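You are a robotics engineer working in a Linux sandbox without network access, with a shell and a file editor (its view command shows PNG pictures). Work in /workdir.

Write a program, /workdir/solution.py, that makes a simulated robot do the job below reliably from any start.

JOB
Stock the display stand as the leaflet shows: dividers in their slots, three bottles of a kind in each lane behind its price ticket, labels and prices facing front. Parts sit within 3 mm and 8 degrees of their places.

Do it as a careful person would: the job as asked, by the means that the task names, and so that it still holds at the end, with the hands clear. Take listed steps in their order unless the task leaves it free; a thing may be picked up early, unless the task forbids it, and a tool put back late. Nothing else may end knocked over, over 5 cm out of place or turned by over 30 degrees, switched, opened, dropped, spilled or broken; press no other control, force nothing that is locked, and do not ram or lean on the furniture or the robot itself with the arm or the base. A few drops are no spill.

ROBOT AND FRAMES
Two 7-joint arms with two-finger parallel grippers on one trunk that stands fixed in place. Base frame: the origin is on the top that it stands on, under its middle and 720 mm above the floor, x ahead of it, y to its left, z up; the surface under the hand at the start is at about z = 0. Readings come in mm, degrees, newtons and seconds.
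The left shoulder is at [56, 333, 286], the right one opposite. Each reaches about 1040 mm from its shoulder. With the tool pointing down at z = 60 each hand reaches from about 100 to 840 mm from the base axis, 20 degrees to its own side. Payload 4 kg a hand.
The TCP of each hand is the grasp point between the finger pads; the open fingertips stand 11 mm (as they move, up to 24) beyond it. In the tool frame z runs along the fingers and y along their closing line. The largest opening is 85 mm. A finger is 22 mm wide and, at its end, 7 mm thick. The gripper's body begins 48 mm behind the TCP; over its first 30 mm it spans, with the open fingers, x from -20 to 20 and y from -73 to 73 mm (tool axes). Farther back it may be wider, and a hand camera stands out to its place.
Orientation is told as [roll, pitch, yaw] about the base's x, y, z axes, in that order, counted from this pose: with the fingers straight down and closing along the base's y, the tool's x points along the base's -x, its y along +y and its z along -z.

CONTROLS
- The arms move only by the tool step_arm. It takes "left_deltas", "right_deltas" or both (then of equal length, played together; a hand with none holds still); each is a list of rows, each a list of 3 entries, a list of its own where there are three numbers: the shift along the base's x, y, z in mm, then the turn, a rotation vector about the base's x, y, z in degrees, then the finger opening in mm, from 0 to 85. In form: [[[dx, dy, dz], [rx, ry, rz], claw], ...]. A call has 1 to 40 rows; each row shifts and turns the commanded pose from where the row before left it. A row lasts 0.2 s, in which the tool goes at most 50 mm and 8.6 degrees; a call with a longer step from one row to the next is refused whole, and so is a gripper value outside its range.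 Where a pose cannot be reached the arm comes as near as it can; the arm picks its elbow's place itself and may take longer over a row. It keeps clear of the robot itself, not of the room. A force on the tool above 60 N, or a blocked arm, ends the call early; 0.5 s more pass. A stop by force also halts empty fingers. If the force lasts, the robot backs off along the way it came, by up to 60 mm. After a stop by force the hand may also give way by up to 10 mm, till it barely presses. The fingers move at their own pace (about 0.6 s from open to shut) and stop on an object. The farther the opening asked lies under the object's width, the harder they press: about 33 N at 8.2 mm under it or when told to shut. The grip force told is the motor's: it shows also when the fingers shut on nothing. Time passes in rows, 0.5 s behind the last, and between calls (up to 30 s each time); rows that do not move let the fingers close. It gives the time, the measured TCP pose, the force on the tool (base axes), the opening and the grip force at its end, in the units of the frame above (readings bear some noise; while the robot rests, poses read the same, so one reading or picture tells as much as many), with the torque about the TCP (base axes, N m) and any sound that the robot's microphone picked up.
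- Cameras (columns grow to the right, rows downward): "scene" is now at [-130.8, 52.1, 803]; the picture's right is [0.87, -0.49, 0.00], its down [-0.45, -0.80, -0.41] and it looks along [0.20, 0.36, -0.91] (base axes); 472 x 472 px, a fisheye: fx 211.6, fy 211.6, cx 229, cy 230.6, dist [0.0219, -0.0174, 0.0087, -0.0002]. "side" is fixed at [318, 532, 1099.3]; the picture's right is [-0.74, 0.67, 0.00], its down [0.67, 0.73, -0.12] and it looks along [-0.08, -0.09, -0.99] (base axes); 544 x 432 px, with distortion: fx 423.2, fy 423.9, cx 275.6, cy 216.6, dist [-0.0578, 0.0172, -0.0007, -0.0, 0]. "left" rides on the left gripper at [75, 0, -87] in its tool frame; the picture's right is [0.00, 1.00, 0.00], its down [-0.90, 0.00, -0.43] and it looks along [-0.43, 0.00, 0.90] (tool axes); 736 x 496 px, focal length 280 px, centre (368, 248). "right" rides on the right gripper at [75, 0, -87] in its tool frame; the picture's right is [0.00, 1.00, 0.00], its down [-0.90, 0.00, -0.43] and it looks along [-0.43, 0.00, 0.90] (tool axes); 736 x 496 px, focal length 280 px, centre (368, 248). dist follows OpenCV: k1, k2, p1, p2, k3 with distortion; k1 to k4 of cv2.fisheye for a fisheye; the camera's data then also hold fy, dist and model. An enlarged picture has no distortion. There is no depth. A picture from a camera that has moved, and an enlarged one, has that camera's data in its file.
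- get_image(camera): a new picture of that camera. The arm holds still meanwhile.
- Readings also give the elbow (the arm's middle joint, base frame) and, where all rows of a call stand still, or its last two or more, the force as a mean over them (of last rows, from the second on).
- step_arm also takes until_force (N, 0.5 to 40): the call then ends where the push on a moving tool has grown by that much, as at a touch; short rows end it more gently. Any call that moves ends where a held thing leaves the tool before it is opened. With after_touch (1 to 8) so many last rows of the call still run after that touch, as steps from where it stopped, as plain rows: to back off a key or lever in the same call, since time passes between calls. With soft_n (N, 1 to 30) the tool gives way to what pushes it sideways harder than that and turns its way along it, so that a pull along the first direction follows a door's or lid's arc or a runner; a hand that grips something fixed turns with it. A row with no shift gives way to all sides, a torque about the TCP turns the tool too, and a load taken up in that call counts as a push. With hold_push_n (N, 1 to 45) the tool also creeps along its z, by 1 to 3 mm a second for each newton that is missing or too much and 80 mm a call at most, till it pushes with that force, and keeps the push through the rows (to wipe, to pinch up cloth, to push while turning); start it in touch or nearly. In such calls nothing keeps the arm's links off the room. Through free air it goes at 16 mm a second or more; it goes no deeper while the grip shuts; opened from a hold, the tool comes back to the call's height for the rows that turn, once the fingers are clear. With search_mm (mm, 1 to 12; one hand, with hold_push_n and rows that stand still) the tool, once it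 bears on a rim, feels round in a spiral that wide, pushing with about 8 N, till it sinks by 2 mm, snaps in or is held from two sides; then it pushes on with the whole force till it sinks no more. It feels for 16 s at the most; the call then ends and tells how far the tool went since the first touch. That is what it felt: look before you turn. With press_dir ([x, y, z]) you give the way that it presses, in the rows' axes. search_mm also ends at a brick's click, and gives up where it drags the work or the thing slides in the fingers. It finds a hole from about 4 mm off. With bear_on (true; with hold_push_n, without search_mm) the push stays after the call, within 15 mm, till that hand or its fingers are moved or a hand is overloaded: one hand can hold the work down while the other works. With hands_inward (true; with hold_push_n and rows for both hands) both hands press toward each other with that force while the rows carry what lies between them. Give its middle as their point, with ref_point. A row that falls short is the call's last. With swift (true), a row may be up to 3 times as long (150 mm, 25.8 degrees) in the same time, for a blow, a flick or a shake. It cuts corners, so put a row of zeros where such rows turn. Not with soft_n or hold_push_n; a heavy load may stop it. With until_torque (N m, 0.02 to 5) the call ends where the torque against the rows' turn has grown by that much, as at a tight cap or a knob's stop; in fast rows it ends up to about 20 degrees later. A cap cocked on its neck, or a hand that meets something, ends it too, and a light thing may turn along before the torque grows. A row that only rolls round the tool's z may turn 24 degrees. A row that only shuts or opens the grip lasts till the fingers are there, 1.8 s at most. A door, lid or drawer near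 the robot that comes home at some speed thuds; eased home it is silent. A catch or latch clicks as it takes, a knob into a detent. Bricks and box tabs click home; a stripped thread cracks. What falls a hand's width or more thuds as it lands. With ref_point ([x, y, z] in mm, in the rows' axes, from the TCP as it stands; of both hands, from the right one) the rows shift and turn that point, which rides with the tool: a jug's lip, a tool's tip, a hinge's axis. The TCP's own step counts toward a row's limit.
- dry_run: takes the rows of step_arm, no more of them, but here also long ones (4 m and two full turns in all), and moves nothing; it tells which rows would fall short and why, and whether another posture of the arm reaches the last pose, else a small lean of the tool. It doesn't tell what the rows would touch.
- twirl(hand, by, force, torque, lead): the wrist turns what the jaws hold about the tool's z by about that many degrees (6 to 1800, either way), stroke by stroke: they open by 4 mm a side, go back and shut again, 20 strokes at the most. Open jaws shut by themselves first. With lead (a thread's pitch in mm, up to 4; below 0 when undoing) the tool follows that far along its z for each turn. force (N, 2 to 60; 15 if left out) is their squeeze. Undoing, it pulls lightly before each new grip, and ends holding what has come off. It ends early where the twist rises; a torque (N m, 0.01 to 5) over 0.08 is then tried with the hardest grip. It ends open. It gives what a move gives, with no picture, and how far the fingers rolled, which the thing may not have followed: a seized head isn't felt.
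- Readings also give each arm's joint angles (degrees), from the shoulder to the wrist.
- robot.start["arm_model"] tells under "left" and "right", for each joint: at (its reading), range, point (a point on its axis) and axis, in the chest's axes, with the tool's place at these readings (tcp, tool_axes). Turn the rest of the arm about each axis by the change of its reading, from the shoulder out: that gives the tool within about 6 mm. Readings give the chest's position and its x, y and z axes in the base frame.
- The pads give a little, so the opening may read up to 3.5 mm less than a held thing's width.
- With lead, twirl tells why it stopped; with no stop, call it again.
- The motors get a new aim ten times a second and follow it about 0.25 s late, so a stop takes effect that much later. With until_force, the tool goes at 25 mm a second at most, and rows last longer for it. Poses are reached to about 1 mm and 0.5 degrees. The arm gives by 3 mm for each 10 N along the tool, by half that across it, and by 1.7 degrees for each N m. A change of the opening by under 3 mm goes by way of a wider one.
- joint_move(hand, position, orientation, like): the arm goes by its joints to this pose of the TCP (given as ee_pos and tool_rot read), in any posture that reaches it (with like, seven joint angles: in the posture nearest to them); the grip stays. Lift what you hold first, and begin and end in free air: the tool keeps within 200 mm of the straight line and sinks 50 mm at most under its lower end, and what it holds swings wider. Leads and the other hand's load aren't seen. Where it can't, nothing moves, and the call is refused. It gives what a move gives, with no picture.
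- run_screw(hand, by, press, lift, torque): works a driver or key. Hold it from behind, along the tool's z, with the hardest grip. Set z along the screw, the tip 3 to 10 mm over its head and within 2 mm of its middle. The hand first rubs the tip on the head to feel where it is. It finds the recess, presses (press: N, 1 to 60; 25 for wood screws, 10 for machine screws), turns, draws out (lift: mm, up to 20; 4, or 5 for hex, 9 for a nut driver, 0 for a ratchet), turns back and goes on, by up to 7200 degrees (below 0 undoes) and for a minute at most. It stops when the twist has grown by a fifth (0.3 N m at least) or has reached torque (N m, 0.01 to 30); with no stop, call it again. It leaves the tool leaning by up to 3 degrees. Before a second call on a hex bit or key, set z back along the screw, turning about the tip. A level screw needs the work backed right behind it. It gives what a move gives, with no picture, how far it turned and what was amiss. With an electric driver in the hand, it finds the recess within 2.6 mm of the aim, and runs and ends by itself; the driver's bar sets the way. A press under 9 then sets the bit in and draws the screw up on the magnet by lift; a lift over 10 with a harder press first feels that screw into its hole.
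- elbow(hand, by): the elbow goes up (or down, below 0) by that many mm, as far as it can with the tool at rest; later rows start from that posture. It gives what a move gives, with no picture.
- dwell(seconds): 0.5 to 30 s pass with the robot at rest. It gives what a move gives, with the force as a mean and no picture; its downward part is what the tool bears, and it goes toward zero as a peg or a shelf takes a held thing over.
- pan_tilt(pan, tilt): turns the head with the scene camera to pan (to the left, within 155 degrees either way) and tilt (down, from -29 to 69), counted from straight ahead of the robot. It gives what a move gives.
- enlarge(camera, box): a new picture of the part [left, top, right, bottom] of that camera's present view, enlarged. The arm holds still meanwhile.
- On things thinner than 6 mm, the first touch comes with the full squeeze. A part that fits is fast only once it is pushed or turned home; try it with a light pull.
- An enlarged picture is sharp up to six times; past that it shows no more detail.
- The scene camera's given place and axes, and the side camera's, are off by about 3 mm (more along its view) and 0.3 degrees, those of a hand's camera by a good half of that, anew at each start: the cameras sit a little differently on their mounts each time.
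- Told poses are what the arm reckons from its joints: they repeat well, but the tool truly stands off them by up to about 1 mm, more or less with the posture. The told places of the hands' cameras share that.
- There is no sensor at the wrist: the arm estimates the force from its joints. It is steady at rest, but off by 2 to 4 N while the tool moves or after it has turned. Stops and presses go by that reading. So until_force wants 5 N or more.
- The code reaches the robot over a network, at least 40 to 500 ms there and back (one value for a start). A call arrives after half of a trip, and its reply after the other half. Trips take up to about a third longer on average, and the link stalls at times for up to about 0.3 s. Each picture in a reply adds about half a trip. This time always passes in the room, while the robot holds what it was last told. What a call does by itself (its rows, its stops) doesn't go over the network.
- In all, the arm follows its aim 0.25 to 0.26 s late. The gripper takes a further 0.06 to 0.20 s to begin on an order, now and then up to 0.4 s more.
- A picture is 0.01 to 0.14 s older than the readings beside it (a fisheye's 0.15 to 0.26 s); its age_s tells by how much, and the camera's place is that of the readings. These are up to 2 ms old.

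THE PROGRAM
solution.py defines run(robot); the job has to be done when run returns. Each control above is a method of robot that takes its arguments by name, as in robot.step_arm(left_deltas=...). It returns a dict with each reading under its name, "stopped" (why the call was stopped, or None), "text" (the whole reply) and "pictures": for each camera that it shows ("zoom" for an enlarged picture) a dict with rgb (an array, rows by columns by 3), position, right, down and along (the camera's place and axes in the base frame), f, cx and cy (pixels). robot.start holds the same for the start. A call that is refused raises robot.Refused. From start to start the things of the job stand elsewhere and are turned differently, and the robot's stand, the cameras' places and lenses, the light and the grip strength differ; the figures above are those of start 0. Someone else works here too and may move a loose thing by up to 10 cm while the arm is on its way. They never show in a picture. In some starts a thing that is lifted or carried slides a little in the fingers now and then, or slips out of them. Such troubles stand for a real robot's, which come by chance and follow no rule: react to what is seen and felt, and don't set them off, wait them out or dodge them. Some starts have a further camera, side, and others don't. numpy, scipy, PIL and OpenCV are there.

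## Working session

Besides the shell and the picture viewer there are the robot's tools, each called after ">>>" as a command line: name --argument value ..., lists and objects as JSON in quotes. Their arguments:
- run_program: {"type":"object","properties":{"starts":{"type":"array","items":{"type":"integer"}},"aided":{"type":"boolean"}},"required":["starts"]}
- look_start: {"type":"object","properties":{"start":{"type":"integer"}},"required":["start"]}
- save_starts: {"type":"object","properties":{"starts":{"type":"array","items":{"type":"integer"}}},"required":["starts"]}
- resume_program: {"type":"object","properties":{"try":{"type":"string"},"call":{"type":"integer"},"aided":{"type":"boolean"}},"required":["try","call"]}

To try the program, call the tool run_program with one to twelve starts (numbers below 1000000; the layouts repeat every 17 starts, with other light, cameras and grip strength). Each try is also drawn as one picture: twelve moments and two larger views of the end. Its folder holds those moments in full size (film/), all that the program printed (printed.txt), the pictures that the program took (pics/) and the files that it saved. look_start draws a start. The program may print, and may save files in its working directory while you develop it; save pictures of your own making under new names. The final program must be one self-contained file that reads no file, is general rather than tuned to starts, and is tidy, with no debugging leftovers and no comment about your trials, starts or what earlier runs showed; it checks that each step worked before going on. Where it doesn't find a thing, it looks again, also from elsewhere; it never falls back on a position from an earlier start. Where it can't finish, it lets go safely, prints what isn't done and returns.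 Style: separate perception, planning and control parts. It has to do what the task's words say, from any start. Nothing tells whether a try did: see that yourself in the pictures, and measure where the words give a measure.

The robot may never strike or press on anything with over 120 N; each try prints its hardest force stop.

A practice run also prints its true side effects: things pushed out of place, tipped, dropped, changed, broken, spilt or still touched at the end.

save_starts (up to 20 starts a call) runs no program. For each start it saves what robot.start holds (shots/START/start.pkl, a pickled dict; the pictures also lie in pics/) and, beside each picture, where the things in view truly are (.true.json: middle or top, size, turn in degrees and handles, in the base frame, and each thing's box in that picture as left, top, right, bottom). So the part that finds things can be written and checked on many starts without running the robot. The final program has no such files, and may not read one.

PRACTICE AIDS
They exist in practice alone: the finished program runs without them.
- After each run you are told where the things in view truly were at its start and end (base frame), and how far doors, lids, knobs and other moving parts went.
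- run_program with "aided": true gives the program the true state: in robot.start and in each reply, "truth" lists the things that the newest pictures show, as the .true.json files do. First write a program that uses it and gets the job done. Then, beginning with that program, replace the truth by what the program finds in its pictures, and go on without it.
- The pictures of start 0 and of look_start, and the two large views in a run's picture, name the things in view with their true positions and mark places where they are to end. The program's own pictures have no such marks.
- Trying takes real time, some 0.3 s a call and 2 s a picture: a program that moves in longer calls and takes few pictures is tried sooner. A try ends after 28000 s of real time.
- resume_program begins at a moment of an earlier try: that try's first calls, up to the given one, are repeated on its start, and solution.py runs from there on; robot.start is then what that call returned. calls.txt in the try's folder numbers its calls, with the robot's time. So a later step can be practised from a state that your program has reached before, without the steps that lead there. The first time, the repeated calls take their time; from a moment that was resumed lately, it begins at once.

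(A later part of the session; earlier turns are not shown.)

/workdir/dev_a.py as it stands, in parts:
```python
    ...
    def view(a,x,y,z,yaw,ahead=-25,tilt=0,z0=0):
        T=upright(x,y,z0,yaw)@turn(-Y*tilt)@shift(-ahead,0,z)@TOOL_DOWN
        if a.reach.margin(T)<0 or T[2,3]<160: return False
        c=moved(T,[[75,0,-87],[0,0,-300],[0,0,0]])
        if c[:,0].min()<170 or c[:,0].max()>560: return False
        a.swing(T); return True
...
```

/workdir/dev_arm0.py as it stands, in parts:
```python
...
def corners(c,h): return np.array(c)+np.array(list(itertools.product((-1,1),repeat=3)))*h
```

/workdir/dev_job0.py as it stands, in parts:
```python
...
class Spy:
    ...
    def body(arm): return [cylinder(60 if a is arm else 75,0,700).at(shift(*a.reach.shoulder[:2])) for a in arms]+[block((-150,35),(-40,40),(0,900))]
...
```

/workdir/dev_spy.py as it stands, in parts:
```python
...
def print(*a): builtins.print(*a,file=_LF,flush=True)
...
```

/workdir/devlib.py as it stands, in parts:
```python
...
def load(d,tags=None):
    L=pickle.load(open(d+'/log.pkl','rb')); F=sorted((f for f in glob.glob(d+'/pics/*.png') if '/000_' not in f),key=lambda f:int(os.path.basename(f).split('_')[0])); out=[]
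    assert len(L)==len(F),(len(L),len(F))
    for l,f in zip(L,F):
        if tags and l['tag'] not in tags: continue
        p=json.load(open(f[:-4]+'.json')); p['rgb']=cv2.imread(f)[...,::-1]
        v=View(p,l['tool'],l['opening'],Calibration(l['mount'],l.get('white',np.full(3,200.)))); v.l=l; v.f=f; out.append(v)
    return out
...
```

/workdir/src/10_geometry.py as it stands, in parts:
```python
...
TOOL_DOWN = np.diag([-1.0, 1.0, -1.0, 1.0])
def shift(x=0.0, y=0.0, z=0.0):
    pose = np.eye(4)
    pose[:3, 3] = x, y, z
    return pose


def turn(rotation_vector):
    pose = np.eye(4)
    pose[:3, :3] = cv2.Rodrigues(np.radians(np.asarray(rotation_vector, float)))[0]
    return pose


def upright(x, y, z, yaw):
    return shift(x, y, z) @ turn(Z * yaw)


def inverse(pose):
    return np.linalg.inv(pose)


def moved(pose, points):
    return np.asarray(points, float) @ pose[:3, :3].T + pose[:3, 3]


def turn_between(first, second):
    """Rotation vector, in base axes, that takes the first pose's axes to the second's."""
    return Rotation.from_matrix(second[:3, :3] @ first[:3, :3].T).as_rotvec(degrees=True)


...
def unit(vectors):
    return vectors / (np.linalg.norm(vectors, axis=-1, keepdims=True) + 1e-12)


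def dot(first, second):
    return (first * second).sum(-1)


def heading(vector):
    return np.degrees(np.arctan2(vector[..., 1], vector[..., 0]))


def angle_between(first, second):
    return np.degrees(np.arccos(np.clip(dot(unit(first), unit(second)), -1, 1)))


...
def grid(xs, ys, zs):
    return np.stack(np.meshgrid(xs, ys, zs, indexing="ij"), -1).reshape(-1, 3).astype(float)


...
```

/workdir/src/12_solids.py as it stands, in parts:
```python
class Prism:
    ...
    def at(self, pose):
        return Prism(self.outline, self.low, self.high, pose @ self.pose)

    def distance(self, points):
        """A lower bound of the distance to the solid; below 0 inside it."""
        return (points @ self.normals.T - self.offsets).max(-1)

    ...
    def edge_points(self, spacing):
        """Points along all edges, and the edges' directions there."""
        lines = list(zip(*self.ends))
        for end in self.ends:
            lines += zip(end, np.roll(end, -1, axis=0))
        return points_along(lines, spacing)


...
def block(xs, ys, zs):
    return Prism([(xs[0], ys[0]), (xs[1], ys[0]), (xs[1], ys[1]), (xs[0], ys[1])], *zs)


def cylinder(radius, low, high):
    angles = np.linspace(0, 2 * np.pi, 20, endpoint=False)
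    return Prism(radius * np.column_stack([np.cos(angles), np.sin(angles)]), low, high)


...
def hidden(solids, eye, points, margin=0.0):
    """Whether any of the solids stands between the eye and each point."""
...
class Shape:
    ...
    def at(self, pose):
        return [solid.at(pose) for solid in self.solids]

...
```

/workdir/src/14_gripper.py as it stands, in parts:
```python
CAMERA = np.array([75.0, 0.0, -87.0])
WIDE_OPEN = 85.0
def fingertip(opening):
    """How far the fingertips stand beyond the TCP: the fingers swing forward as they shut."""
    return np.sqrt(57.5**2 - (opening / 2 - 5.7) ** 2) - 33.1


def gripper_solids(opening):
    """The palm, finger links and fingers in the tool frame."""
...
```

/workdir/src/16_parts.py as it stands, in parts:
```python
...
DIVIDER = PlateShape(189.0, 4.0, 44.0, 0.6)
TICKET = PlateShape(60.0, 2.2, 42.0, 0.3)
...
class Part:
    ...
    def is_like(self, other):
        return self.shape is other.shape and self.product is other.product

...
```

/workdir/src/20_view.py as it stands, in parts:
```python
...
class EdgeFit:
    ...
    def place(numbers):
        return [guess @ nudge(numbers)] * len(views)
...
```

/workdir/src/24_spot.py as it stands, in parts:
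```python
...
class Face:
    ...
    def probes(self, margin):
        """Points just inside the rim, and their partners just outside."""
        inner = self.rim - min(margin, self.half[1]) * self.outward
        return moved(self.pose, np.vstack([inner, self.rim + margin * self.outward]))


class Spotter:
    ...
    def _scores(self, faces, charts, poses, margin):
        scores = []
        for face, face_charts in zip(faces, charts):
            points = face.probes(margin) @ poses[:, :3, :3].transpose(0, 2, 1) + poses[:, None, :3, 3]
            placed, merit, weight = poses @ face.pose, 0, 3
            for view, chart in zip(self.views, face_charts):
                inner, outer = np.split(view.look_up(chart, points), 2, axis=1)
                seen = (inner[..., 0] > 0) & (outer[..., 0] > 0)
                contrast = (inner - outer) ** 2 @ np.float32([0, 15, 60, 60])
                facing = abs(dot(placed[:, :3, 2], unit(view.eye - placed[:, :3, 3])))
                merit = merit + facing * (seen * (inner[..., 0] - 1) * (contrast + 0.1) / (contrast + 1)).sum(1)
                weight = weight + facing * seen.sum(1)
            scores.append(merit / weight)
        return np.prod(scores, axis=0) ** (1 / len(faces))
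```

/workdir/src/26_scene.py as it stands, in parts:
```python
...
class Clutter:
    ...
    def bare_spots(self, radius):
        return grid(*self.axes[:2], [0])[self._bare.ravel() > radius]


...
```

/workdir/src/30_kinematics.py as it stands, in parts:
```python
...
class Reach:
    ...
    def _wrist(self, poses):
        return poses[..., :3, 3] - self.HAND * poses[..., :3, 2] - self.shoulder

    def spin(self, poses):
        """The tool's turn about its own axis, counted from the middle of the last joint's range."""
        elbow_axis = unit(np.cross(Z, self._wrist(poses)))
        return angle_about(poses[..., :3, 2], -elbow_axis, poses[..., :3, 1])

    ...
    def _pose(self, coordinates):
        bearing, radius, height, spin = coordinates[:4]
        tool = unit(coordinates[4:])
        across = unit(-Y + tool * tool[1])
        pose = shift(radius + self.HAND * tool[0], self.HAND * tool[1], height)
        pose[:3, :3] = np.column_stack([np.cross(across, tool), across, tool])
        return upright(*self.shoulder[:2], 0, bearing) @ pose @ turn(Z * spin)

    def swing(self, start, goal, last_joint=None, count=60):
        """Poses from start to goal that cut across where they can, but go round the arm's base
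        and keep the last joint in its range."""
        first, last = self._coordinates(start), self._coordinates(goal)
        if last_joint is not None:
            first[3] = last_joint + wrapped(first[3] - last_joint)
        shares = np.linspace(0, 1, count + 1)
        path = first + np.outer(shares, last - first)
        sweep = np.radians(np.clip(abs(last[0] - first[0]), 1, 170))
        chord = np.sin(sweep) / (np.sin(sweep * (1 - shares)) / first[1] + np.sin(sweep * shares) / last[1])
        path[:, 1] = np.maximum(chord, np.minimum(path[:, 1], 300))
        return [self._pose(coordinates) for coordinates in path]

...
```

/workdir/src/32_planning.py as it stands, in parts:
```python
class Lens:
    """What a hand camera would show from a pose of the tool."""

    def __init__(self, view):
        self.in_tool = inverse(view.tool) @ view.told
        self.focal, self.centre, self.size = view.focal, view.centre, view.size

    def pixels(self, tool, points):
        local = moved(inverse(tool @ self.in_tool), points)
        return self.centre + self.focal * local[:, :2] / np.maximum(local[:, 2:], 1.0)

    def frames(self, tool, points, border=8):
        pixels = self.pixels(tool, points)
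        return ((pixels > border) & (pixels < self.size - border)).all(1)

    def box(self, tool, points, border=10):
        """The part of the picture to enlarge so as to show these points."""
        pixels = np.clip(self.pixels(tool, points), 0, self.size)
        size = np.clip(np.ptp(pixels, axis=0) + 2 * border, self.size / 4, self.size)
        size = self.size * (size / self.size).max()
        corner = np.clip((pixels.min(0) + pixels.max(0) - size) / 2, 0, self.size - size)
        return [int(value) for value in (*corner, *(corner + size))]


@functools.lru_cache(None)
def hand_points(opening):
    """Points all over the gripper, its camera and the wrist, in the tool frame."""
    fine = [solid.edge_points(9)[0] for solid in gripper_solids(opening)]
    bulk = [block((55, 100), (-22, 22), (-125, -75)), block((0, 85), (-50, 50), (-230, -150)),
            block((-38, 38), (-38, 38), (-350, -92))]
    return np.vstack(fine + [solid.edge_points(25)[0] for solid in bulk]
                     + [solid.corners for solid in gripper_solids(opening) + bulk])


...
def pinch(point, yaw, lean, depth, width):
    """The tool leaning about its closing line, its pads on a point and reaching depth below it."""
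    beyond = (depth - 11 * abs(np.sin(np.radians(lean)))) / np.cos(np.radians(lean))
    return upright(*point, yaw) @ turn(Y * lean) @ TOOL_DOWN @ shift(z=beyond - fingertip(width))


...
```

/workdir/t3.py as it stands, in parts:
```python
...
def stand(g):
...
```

```bash
cd /workdir && cat > /tmp/a.py <<'E'
import pickle,numpy as np,glob
np.set_printoptions(suppress=True,linewidth=200,precision=1)
s=pickle.load(open('shots/0/start.pkl','rb'))
for k in('left','right'): print(k,s['arm_model'][k]['range'],np.array(s['arm_model'][k]['axis'])[0])
for d in sorted(glob.glob('runs/007*')):
    C=pickle.load(open(d+'/calls.pkl','rb'))
    for side in('left','right'):
        J=np.array([c[2][side+'_joint angles'] for c in C if side+'_joint angles' in c[2]]); print(d,side,J.min(0),J.max(0))
    print('  t',C[-1][2]['time_s'],len(C),set(str(c[2]['stopped'])[:60] for c in C))
C=pickle.load(open('runs/006_start9/calls.pkl','rb')) if glob.glob('runs/006_start9/calls.pkl') else []
for c in C:
    if c[2].get('stopped') and 'left the' in c[2]['stopped']: print(c[2]['text'])
E
python3 /tmp/a.py; grep -h "^ring" runs/008_start4/log.txt | cut -c1-90; grep -h "insert\|RESULT" runs/007_start1/log.txt | cut -c1-200 | head -24
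```

```text
left [[-175.0, 175.0], [-126.0, 126.0], [-175.0, 175.0], [2.0, 145.0], [-175.0, 175.0], [-117.0, 117.0], [-175.0, 175.0]] [ 0.  0. -1.]
right [[-175.0, 175.0], [-126.0, 126.0], [-175.0, 175.0], [2.0, 145.0], [-175.0, 175.0], [-117.0, 117.0], [-175.0, 175.0]] [0. 0. 1.]
runs/007_start0 left [-101.    -3.9  -61.2   90.7  -30.4   29.5 -120.4] [ 27.6  44.   44.9 139.7  44.5  87.2 127.1]
runs/007_start0 right [ -39.4  -61.9  -17.    43.2  -23.5   64.8 -153.1] [175.4  51.5 107.4 127.9  62.3  91.7 137.3]
  t 416.2 281 {'stopped in row 7 (left hand): the force on the tool changed ', 'stopped in row 12 (left hand): the force on the tool changed', 'stopped in row 11 (left hand): the force on the tool changed', 'None'}
runs/007_start1 left [-145.7  -61.4 -131.7   56.7  -58.8   33.  -147.4] [ 55.   75.5  35.1 137.8  71.6 101.4 150.4]
runs/007_start1 right [ -39.5  -22.2  -24.5   52.3  -22.3   29.7 -127.9] [ 88.7  56.5 103.  117.2  21.6  87.6 137.1]
  t 608.5 368 {'stopped in row 7 (left hand): the force on the tool changed ', 'None'}
runs/007_start2 left [ -77.9   -3.1  -35.2   85.6  -29.7   30.1 -150.4] [ 26.9  46.7  48.6 134.9  32.5  87.1 125.8]
runs/007_start2 right [ -36.6  -64.9  -17.8   39.4  -20.2   69.3 -153.7] [175.4  53.4 112.3 127.9  64.3  93.7 140. ]
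  t 431.6 276 {'stopped in row 11 (left hand): the force on the tool changed', 'stopped in row 9 (left hand): the force on the tool changed ', 'None'}
runs/007_start3 left [ -89.5   -8.8  -60.4   80.8  -32.7   24.  -120.5] [ 30.8  42.4  48.8 141.2  41.2  87.2 124.9]
runs/007_start3 right [ -39.7  -62.5  -15.2   52.9  -30.1   65.5 -153.9] [175.5  48.8 109.8 127.8  62.5  92.8 137.6]
  t 451.6 304 {'None'}
runs/007_start4 left [ -19.   -58.2  -20.7   64.7  -39.5   40.4 -169.3] [175.5  48.2 126.5 134.3  62.   93.5 165.4]
runs/007_start4 right [ -45.2  -36.4  -43.2   79.4  -11.3   35.5 -138. ] [ 81.5  44.5  84.1 125.9  36.   92.2 121.3]
  t 493.7 293 {'stopped in row 12 (right hand): the force on the tool change', 'None'}
runs/007_start5 left [  28.6  -75.3   30.1   92.2  -21.3   28.3 -168.8] [175.5  22.2 154.7 138.1  69.6 105.2 121.4]
runs/007_start5 right [ -39.6  -22.9  -20.3   34.6  -33.    29.3 -121. ] [ 85.6  67.5 102.  139.4  22.4 101.  137.3]
  t 562.2 369 {'stopped in row 11 (right hand): the force on the tool change', 'stopped in row 11 (left hand): the force on the tool changed', 'None'}
runs/007_start6 left [ -66.2  -42.2  -38.4   65.1  -40.6   28.5 -138.5] [140.   56.5 101.4 138.1  36.2 105.4 141.4]
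runs/007_start6 right [ -40.6  -23.5  -19.3   45.8  -26.2   32.9 -139.4] [ 90.2  65.1 109.3 139.9  29.5 101.6 139.1]
  t 616.3 370 {'stopped in row 5 (right hand): the force on the tool changed', 'stopped in row 11 (left hand): the force on the tool changed', 'stopped in row 8 (right hand): the force on the tool changed', 'None', 'stopped in row 7 (right hand): the force on the tool changed'}
runs/007_start7 left [ -35.7  -32.8   20.8   87.5  -64.1   38.1 -149.8] [127.5  69.8 135.5 142.   29.3 113.  141.3]
runs/007_start7 right [ -37.2  -63.5  -17.4   49.7  -26.4   66.2 -151.1] [175.4  49.3 111.9 129.   63.4  93.9 139.2]
  t 498.8 294 {'stopped in row 11 (left hand): the force on the tool changed', 'None'}
ring left 90.0 0 [-59.7, -1.6, 29.8, 94.5, 0.8, 86.8, -0.7] 8.2 None []
ring right -90.0 0 [-70.7, -1.1, 19.1, 94.2, 0.4, 86.9, -0.2] 9.5 None []
ring left -55.0 0 [30.1, -0.1, -24.5, 93.2, 0.0, 86.7, 0.3] 6.1 None []
ring left -55.0 0 [30.1, 0.0, -24.5, 93.1, 0.0, 86.7, 0.3] 9.4 None []
ring left -55.0 0 [30.1, 0.0, -24.5, 93.1, 0.0, 86.7, 0.3] 9.5 None []
ring left -55.0 0 [30.1, 0.0, -24.5, 93.1, 0.0, 86.7, 0.3] 9.6 None []
ring left -55.0 0 [30.1, 0.0, -24.5, 93.1, 0.0, 86.7, 0.3] 9.5 None []
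ring left -55.0 0 [30.1, 0.0, -24.5, 93.1, 0.0, 86.7, 0.3] 9.4 None []
ring left 90.0 0 [-78.0, -0.8, 12.3, 93.9, 0.0, 87.0, 0.6] 13.6 None []
ring right -46.497959364015166 0 [-47.7, -0.4, -1.0, 93.5, -0.1, 87.0, 0.1] 2.1 None []
ring right 8.656016649367436 0 [-18.3, 0.2, -26.5, 92.9, 0.0, 87.0, 0.4] 10.9 None []
ring right -28.686807336524133 0 [-35.7, -0.2, -6.6, 93.3, 0.0, 87.0, 0.5] 9.6 None []
ring right 55.0 0 [9.0, 1.1, -46.1, 92.4, 0.8, 87.1, -0.3] 12.4 None []
ring right 51.732841358999664 0 [7.6, 1.0, -44.6, 92.5, 1.0, 87.1, -0.3] 10.4 None []
ring right 38.336068603552505 0 [0.9, 0.6, -37.5, 92.5, 0.7, 87.1, 0.0] 10.4 None []
ring right -90.0 0 [-59.9, -1.5, 30.0, 94.5, 0.5, 86.8, -0.2] 12.3 None []
   insert None [ 0.45 -0.19 -0.4 ] [ 0.  -0.3 -0.6] [0.  1.5 1.2]
   RESULT [-0.28  0.07  0.  ] 0.0
   insert None [-0.09  0.08 -0.7 ] [-2.3  1.3  0.6] [ 0.  -0.4 -0.6]
   RESULT [-1.09  0.05  0.  ] 0.0
   insert None [-0.21 -0.42 -0.85] [ 0.7  2.9 -1.4] [-0.8 -0.7  0.5]
   RESULT [0.09 0.06 0.  ] 0.0
   insert None [-0.01 -0.32 -0.91] [-3.2 -0.6  3.3] [-2.1 -0.2 -2. ]
   RESULT [1.28 0.07 0.  ] 0.0
   insert None [ 0.02 -0.07  0.41] [-1.2  0.2  0.4] [-2.1  0.1  1. ]
   RESULT [-0.33 -0.26  0.  ] 0.0
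   insert None [-0.13 -0.16 -0.01] [ 0.3 -0.3  1.7] [-1.2 -0.2 -0.6]
   RESULT [-0.31 -1.07  0.  ] 0.0
   insert stopped in row 7 (left hand): the force on the tool changed by as much as was asked; the commanded pose now lies on the row's line, as far along as the tool got [ 0.79 -0.33  0.23] [ 1.3 -0.
   RESULT [0.67 1.13 0.  ] 0.0
   insert None [-0.27  0.15  1.22] [ 0.6 -1.7  0.6] [0.7 2.3 4.3]
   RESULT [-1.02  0.6   0.  ] -1.0
   insert None [-0.41  0.03 -0.09] [ 0.7  0.4 -0.5] [0.2 0.6 1. ]
   RESULT [-0.99  0.79  0.  ] 0.0
   insert None [-1.23  0.77  0.37] [0.8 1.5 0.1] [ 1.  -0.6  2.4]
   RESULT [-2.06  1.06  0.  ] 0.0
   insert None [-0.62  1.06  1.16] [-0.7  0.4 -0.9] [-1.   0.1  1.1]
   RESULT [-0.08  0.31  0.  ] 0.0
   insert None [-0.96  0.46 -0.34] [-0.4 -0.6  1.2] [-0.2 -1.1  1.2]
   RESULT [-1.07  0.48  0.  ] 0.0
```

```bash
cd /workdir && mkdir -p old && cp src/3* src/40* old/ && python3 - <<'E'
import re
s=open('src/30_kinematics.py').read()
s=s.replace("def swing(self, start, goal, last_joint=None, count=60):","def swing(self, start, goal, last_joint=None):")
s=s.replace("""        shares = np.linspace(0, 1, count + 1)
""","""        shares = np.linspace(0, 1, 2 + int(np.linalg.norm((last - first) * [0.8, 0.1, 0.1, 0.2, 12, 12, 12])))
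""")
s=s.replace("return [self._pose(coordinates) for coordinates in path]","return np.array([self._pose(coordinates) for coordinates in path])")
s=s.replace('''    def spin(self, poses):''','''    def bearing(self, pose):
        return heading(self._wrist(pose))

    def spin(self, poses):''')
s=s.rstrip('\n')+'''


class Lens:
    """What a hand camera shows of points that are given in its tool's frame."""

    def __init__(self, view):
        self.from_tool = inverse(view.told) @ view.tool
        self.focal, self.centre, self.size = view.focal, view.centre, view.size

    def pixels(self, points):
        local = moved(self.from_tool, points)
        return self.centre + self.focal * local[:, :2] / np.maximum(local[:, 2:], 1.0)

    def shows(self, points):
        pixels = self.pixels(points)
        return ((pixels > 8) & (pixels < self.size - 8)).all(1) & ~hidden(gripper_solids(WIDE_OPEN), CAMERA, points, 3)

    def box(self, points, border=16):
        """The part of the picture to enlarge so as to show the points."""
        pixels = np.clip(self.pixels(points), 0, self.size)
        size = np.clip(np.ptp(pixels, axis=0) + 2 * border, self.size / 4, self.size)
        size = self.size * (size / self.size).max()
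        corner = np.clip((pixels.min(0) + pixels.max(0) - size) / 2, 0, self.size - size)
        return [int(value) for value in (*corner, *(corner + size))]


'''
open('src/30_kinematics.py','w').write(s)
E
cat > src/32_grasps.py <<'E'
CAMERA_AND_WRIST = [block((55, 100), (-22, 22), (-125, -75)), block((0, 85), (-50, 50), (-230, -150)),
                    block((-38, 38), (-38, 38), (-350, -92))]


def hand_solids(opening):
    return gripper_solids(opening) + CAMERA_AND_WRIST


@functools.lru_cache(None)
def hand_points(opening):
    """Points all over the gripper, its camera and the wrist, in the tool frame."""
    return np.vstack([solid.edge_points(10)[0] for solid in gripper_solids(opening)]
                     + [solid.edge_points(25)[0] for solid in CAMERA_AND_WRIST]
                     + [solid.corners for solid in hand_solids(opening)])


def clearance(poses, points, solids, enough=20.0):
    """For each pose of the tool, the room that its points keep from the solids."""
    points = moved_by_each(np.asarray(poses), points)
    room, low, high = np.full(points.shape[:2], enough), points.min((0, 1)) - enough, points.max((0, 1)) + enough
    for solid in solids:
        first, last = solid.corners.min(0), solid.corners.max(0)
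        if (first < high).all() and (last > low).all():
            near = ((points > first - enough) & (points < last + enough)).all(-1)
            room[near] = np.minimum(room[near], solid.distance(points[near]))
    return room.min(1)


@dataclass(eq=False)
class Grasp:
    """The tool's pose in a part's frame, the part's width there, and the opening to come and go with.

    With a final grasp the part can be set into the stand.
    """
    pose: np.ndarray
    width: float
    opening: float
    cost: float
    final: bool

    @property
    def points(self):
        return closing_points(self.width, self.opening)


@functools.lru_cache(None)
def closing_points(width, opening):
    """The open hand and the shut fingers, whose very tips may touch what a part lies on."""
    shut = hand_points(width)
    return np.vstack([hand_points(opening), shut[shut[:, 2] > -20] - 3 * Z])


def pinch(point, yaw, lean, depth, width):
    """The tool leaning about its closing line, its pads on a point and reaching depth below it."""
    beyond = (depth - 11 * abs(np.sin(np.radians(lean)))) / np.cos(np.radians(lean))
    return upright(*point, yaw) @ turn(Y * lean) @ TOOL_DOWN @ shift(z=beyond - fingertip(width))


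def cap_grasps(bottle):
    width = round(2 * bottle.cap_radius)
    return [Grasp(pinch(Z * (bottle.height - 9), yaw, lean, 10 + abs(lean) / 15, width), width, width + 8, abs(lean), True)
            for yaw in range(0, 360, 15) for lean in range(-60, 61, 15)]


def face_grasps(plate):
    """A plate pinched between its faces: over its top edge, or else over one of the others."""
    offsets, depth, most = ((0, -12, 12, -30, 30, -55, 55), 13, 40) if plate is DIVIDER else ((0,), 9, 60)
    grasps = []
    for x, yaw, lean in itertools.product(offsets, (0, 180), range(-most, most + 1, 10)):
        pose = pinch((x, 0, plate.height - depth), yaw, lean, depth + abs(lean) / 15, plate.thickness)
        corner = moved(inverse(pose), (np.sign(pose[0, 0]) * plate.length / 2, 0, plate.height)) - CAMERA
        end_in_sight = -0.55 < corner[0] / corner[2] < 0.2
        grasps.append(Grasp(pose, plate.thickness, 14, abs(lean) + abs(x) / 2 + 30 * (not end_in_sight), True))
    for roll, yaw, lean in itertools.product((-90, 90, 180), (0, 180), (-30, 0, 30)):
        edge = (plate.height if roll == 180 else plate.length) / 2
        pose = shift(z=plate.height / 2) @ turn(Y * roll) @ pinch(Z * (edge - 8), yaw, lean, 8, plate.thickness)
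        grasps.append(Grasp(pose, plate.thickness, 14, 20 + abs(lean) / 2 + edge / 3, False))
    return grasps


def edge_grasps(plate):
    """A plate held between two opposite edges: as it lies flat, or a ticket as it stands."""
    ways = ([(x, 0, plate.height) for x in (0, -25, 25, -60, 60)] if plate is DIVIDER
            else [(0, 0, plate.height), (0, 90, plate.length)])
    grasps = [Grasp(shift(z=plate.height / 2) @ turn(X * side) @ pinch(X * x, yaw + half, lean, plate.thickness / 2 + 0.8, width),
                    width, width + 18, 30 + 2 * abs(lean) + abs(x) / 2, False)
              for x, yaw, width in ways for side in (-90, 90) for half in (0, 180) for lean in (-20, 0, 20)]
    if plate is TICKET:
        grasps += [Grasp(pinch(Z * (plate.height - 12), yaw, lean, 12, plate.length), plate.length, plate.length + 12,
                         10 + abs(lean) / 3, False) for yaw in (-90, 90) for lean in range(-60, 61, 15)]
    return grasps


@functools.lru_cache(None)
def grasps_of(shape):
    return cap_grasps(shape) if isinstance(shape, BottleShape) else face_grasps(shape) + edge_grasps(shape)


@functools.lru_cache(None)
def handover_costs(plate):
    """What it costs to pass a plate from each grasp (rows) to each grasp of the other hand (columns)."""
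    grasps = grasps_of(plate)
    takers = np.array([grasp.pose for grasp in grasps if grasp.width == plate.thickness])
    costs = np.full((len(grasps), len(grasps)), np.inf)
    for row, giver in zip(costs, grasps):
        angles = angle_between(giver.pose[:3, 2], takers[:, :3, 2])
        apart = np.flatnonzero((angles > 55) & (angles < 125))
        if len(apart):
            solids = hand_solids(giver.width) + gripper_solids(giver.opening)
            room = clearance(inverse(giver.pose) @ takers[apart], hand_points(24), solids)
            row[apart] = np.where(room > 3, 150 + 4 * (20 - room) + abs(angles[apart] - 95), np.inf)
    return costs + [grasp.cost for grasp in grasps]


@dataclass(eq=False)
class Load:
    """A part in a hand: its pose in the tool frame, and where it could be put back."""
    part: Part
    grasp: Grasp
    pose: np.ndarray
    origin: np.ndarray = None
    slip_check: object = None

    @property
    def points(self):
        return np.vstack([hand_points(self.grasp.width), moved(self.pose, self.part.shape.skin)])


E
cat > src/34_planner.py <<'E'
TABLE = block((-2000, 2000), (-2000, 2000), (-50, 0))
MAST = block((-150, 35), (-40, 40), (0, 900))
ABOVE_BOTTLES = 138.0
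HOVER = 45.0


def towards(azimuth, tilt):
    """The direction that is tilted from straight up toward an azimuth."""
    return (turn(Z * azimuth) @ turn(Y * tilt))[:3, 2]


class Planner:
    """Chooses arms, grasps, views and routes, and learns to shun poses that have failed."""

    def __init__(self, arms):
        self.arms, self.scene, self.failures = arms, None, []
        self.body = [MAST] + [cylinder(50, 0, 700).at(shift(*arm.reach.shoulder[:2])) for arm in arms]
        self.random = np.random.default_rng(0)

    def other(self, arm):
        return self.arms[arm is self.arms[0]]

    def things(self, arm, without=None):
        """What may be in an arm's way or sight: the known things, and the other hand if that offers a part."""
        other = self.other(arm)
        offering = [solid.at(other.pose) for solid in hand_solids(other.opening)] if other.load else []
        return offering + (self.scene.solids(without) if self.scene else [])

    def shun(self, arm, tool):
        self.failures.append((arm, tool))

    def _strain(self, arm, tools):
        """The cost of tool poses for joints near their ends and for earlier failures; endless out of reach."""
        margin = arm.reach.margin(tools)
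        costs = np.where(margin > -4, np.maximum(20 - margin, 0) + 8 * np.maximum(3 - margin, 0), np.inf)
        for failed in (tool for who, tool in self.failures if who is arm):
            costs += 100 * np.maximum(1 - np.linalg.norm((tools - failed)[:, :3] * [1.6, 1.6, 1.6, 0.02], axis=(1, 2)), 0)
        return costs

    def _crowding(self, tools, points, solids, wanted):
        """The cost of tool poses for having less room than wanted; endless where the hand would touch."""
        room = clearance(tools, points, solids + self.body + [TABLE], wanted)
        unknown = self.scene.clutter.room(moved_by_each(tools, points[::5])).min(1) if self.scene.clutter else 20
        return np.where(room > 1.2, 25 * (1 - room / wanted) + 2 * np.clip(20 - unknown, 0, 40), np.inf)

    def route(self, arm, goal, load, start=None):
        """Three legs, up, across and down: as low as clears everything, and round the robot's body."""
        start, last_joint = (arm.pose, arm.last_joint) if start is None else (start, None)
        points = load.points if load else hand_points(WIDE_OPEN)
        things = self.things(arm, load.part if load else None) + [TABLE]
        lowest = max(min(start[2, 3], goal[2, 3]), 0 if load else ABOVE_BOTTLES + fingertip(0))
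        options = []
        for height in np.arange(lowest, max(lowest + 1, 340), 12):
            path = arm.reach.swing(raised(start, height), raised(goal, height), last_joint)
            bow = np.sin(np.linspace(0, np.pi, len(path))) ** 0.7
            for _ in range(6):
                room = clearance(path, points[::3], self.body, 45.0)
                if room.min() > min(room[0], room[-1]) - 3:
                    break
                path[1:-1, 0, 3] += 25 * bow[1:-1]
            options.append((clearance(path, points, things, 14.0).min(), path))
            if options[-1][0] >= 14:
                break
        path = max(options, key=lambda option: option[0])[1]
        return list(path[:1]), list(path[1:]), [goal]

    def sight_lines(self, arm, part):
        """The slanting directions from which a part is seen best."""
        lines = np.array([towards(azimuth, 38) for azimuth in range(0, 360, 20)])
        points, things = moved(part.pose, part.shape.core), self.things(arm, part)
        worth = np.array([1 - hidden(things, part.middle + 270 * line, points).mean() for line in lines])
        if not part.is_bottle:
            worth *= np.minimum(abs(lines @ part.pose[:3, 1]), 0.45)
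        return lines[worth >= 0.8 * worth.max()]

    def viewpoints(self, arm, points, lines, distance, near):
        """Tool poses, best first, that show the points from one of some directions and are turned like a near one."""
        turns = [turn(tilt) @ turn(Z * yaw) for yaw in range(0, 360, 20) for tilt in grid(*2 * [range(-40, 41, 20)], [0])]
        sights = unit(np.array([(-0.15, 0, 1), (-0.45, 0, 1), (-0.8, 0, 1), (-0.2, -0.5, 1), (-0.2, 0.5, 1)]))
        tools, sights = np.repeat(turns @ near, len(sights), axis=0), np.tile(sights, (len(turns), 1))
        tools[:, :3, 3] = points.mean(0) - dot(tools[:, :3, :3], (CAMERA + distance * sights)[:, None])
        shown = arm.lens.shows(moved_by_each(inverse(tools), points).reshape(-1, 3)).reshape(len(tools), -1)
        costs = (self._strain(arm, tools) + 100 * (1 - shown.mean(1)) + 0.15 * angle_between(tools[:, :3, 2], -Z)
                 + 1.5 * angle_between(-dot(tools[:, :3, :3], sights[:, None])[:, None], lines).min(1)
                 + 0.06 * abs(arm.reach.spin(tools) - arm.reach.spin(near))
                 + np.maximum(ABOVE_BOTTLES + fingertip(0) - tools[:, 2, 3], 0))
        best = np.argsort(costs)[:200]
        costs = costs[best] + self._crowding(tools[best], hand_points(WIDE_OPEN), self.things(arm), 50.0)
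        return tools[best[np.argsort(costs)][np.sort(costs) < np.inf]]

    def _handling_costs(self, arm, part, pose):
        """The cost of holding a part at a pose with each grasp, and of lifting it clear from there."""
        grasps = grasps_of(part.shape)
        tools = pose @ np.array([grasp.pose for grasp in grasps])
        lifted = shift(z=ABOVE_BOTTLES if part.is_bottle else 100) @ tools
        costs = np.maximum(self._strain(arm, tools), self._strain(arm, lifted))
        for fingers in {(grasp.width, grasp.opening) for grasp in grasps}:
            chosen = (costs < np.inf) & [(grasp.width, grasp.opening) == fingers for grasp in grasps]
            if chosen.any():
                costs[chosen] += self._crowding(tools[chosen], closing_points(*fingers), self.scene.solids(part), 8.0)
        return costs

    def placings(self, arm, part, place):
        """For each grasp, the cost of setting a part into a place, and the part's pose there in the stand's frame."""
        grasps = grasps_of(part.shape)
        if not part.is_like(place) or (part.is_bottle and part.tilt > 20) or self.scene.is_blocked(place, part):
            return np.full(len(grasps), np.inf), None
        costs = np.array([self._handling_costs(arm, part, self.scene.stand @ pose) for pose in place.twins])
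        return np.where([grasp.final for grasp in grasps], costs.min(0), np.inf), np.array(place.twins)[costs.argmin(0)]

    def _onward_costs(self, part, direct):
        """For each arm and grasp, the cost of bringing a part to its place when it may be regrasped:
        a bottle is stood on the table for that, and a plate goes from hand to hand."""
        if part.is_bottle:
            return {arm: np.minimum(direct[arm], 200) for arm in self.arms}
        costs = direct
        for _ in range(3):
            costs = {arm: np.minimum(direct[arm], (handover_costs(part.shape) + costs[self.other(arm)]).min(1))
                     for arm in self.arms}
        return costs

    def choose(self, parts, place, active):
        """The best (arm, part, grasp, pose in the stand) for filling a place with one of some parts, or None.

        The pose is None if the part has to be regrasped on its way.
        """
        options = []
        for part in parts:
            grasps = grasps_of(part.shape)
            taking = {arm: self._handling_costs(arm, part, part.pose) + [grasp.cost + 15 * (arm is not active) for grasp in grasps]
                      for arm in self.arms}
            placing = {arm: self.placings(arm, part, place) for arm in self.arms}
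            onward = direct = {arm: placing[arm][0] for arm in self.arms}
            if min((taking[arm] + direct[arm]).min() for arm in self.arms) > 180:
                onward = self._onward_costs(part, direct)
            for arm in self.arms:
                best = np.argmin(taking[arm] + onward[arm])
                pose = placing[arm][1][best] if onward[arm][best] == direct[arm][best] < np.inf else None
                options.append((taking[arm][best] + onward[arm][best], (arm, part, grasps[best], pose)))
        cost, choice = min(options, key=lambda option: option[0], default=(np.inf, None))
        return choice if cost < np.inf else None

    def handover(self, giver, place):
        """The grasp with which the other hand should take a held plate, and the plate's pose for that, or None."""
        taker, part, grasps = self.other(giver), giver.load.part, grasps_of(giver.load.part.shape)
        onward = self._onward_costs(part, {arm: self.placings(arm, part, place)[0] for arm in self.arms})
        costs = handover_costs(part.shape)[grasps.index(giver.load.grasp)] + onward[taker]
        poses = np.tile(np.eye(4), (30000, 1, 1))
        poses[:, :3, :3] = Rotation.from_quat(self.random.normal(size=(len(poses), 4))).as_matrix()
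        poses[:, :3, 3] = self.random.uniform((280, -100, 240), (440, 100, 330), (len(poses), 3))
        for grasp in (grasps[index] for index in np.argsort(costs)[:8] if costs[index] < np.inf):
            strain = 0
            for arm, tools in ((giver, poses @ inverse(giver.load.pose)), (taker, poses @ grasp.pose)):
                strain += self._strain(arm, tools) + self._strain(arm, tools @ shift(z=-2 * HOVER))
                strain += angle_between(tools[:, :3, 2], np.array([0.2, -arm.outward, -1]))
            if strain.min() < 160:
                return grasp, poses[strain.argmin()]
        return None

    def resting_pose(self, arm):
        """An upright pose for a held part on a bare spot of the table, near the stand, or None."""
        spots = self.scene.clutter.bare_spots(50)
        room = np.min([solid.distance(spots + 10 * Z) for solid in self.scene.solids()], axis=0)
        spots = spots[room > np.ptp(arm.load.part.shape.corners[:, 0]) / 2 + 35]
        spots = spots[np.argsort(np.linalg.norm(spots - self.scene.stand[:3, 3], axis=1))[:900:3]]
        if not len(spots):
            return None
        poses = np.array([upright(*spot, yaw) for spot in spots for yaw in range(0, 360, 30)])
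        tools = poses @ inverse(arm.load.pose)
        costs = (self._strain(arm, tools) + self._strain(arm, shift(z=ABOVE_BOTTLES) @ tools)
                 + 0.1 * np.linalg.norm((poses - self.scene.stand)[:, :3, 3], axis=1)
                 + sum(np.maximum(270 - np.linalg.norm(poses[:, :2, 3] - each.reach.shoulder[:2], axis=1), 0) for each in self.arms))
        best = np.argsort(costs)[:200]
        costs = costs[best] + self._crowding(tools[best], arm.load.grasp.points, self.scene.solids(), 15.0)
        return poses[best[costs.argmin()]] if costs.min() < np.inf else None


E
rm src/32_planning.py
python3 - <<'E'
s=open('/workdir/src/10_geometry.py').read()
s=s.replace('''def turn_between(''','''def moved_by_each(poses, points):
    return points @ poses[:, :3, :3].transpose(0, 2, 1) + poses[:, None, :3, 3]


def raised(pose, height):
    return shift(z=max(0.0, height - pose[2, 3])) @ pose


def turn_between(''')
open('/workdir/src/10_geometry.py','w').write(s)
s=open('/workdir/src/24_spot.py').read()
s=s.replace("points = face.probes(margin) @ poses[:, :3, :3].transpose(0, 2, 1) + poses[:, None, :3, 3]","points = moved_by_each(poses, face.probes(margin))")
open('/workdir/src/24_spot.py','w').write(s)
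E
```

```text
(no output)
```

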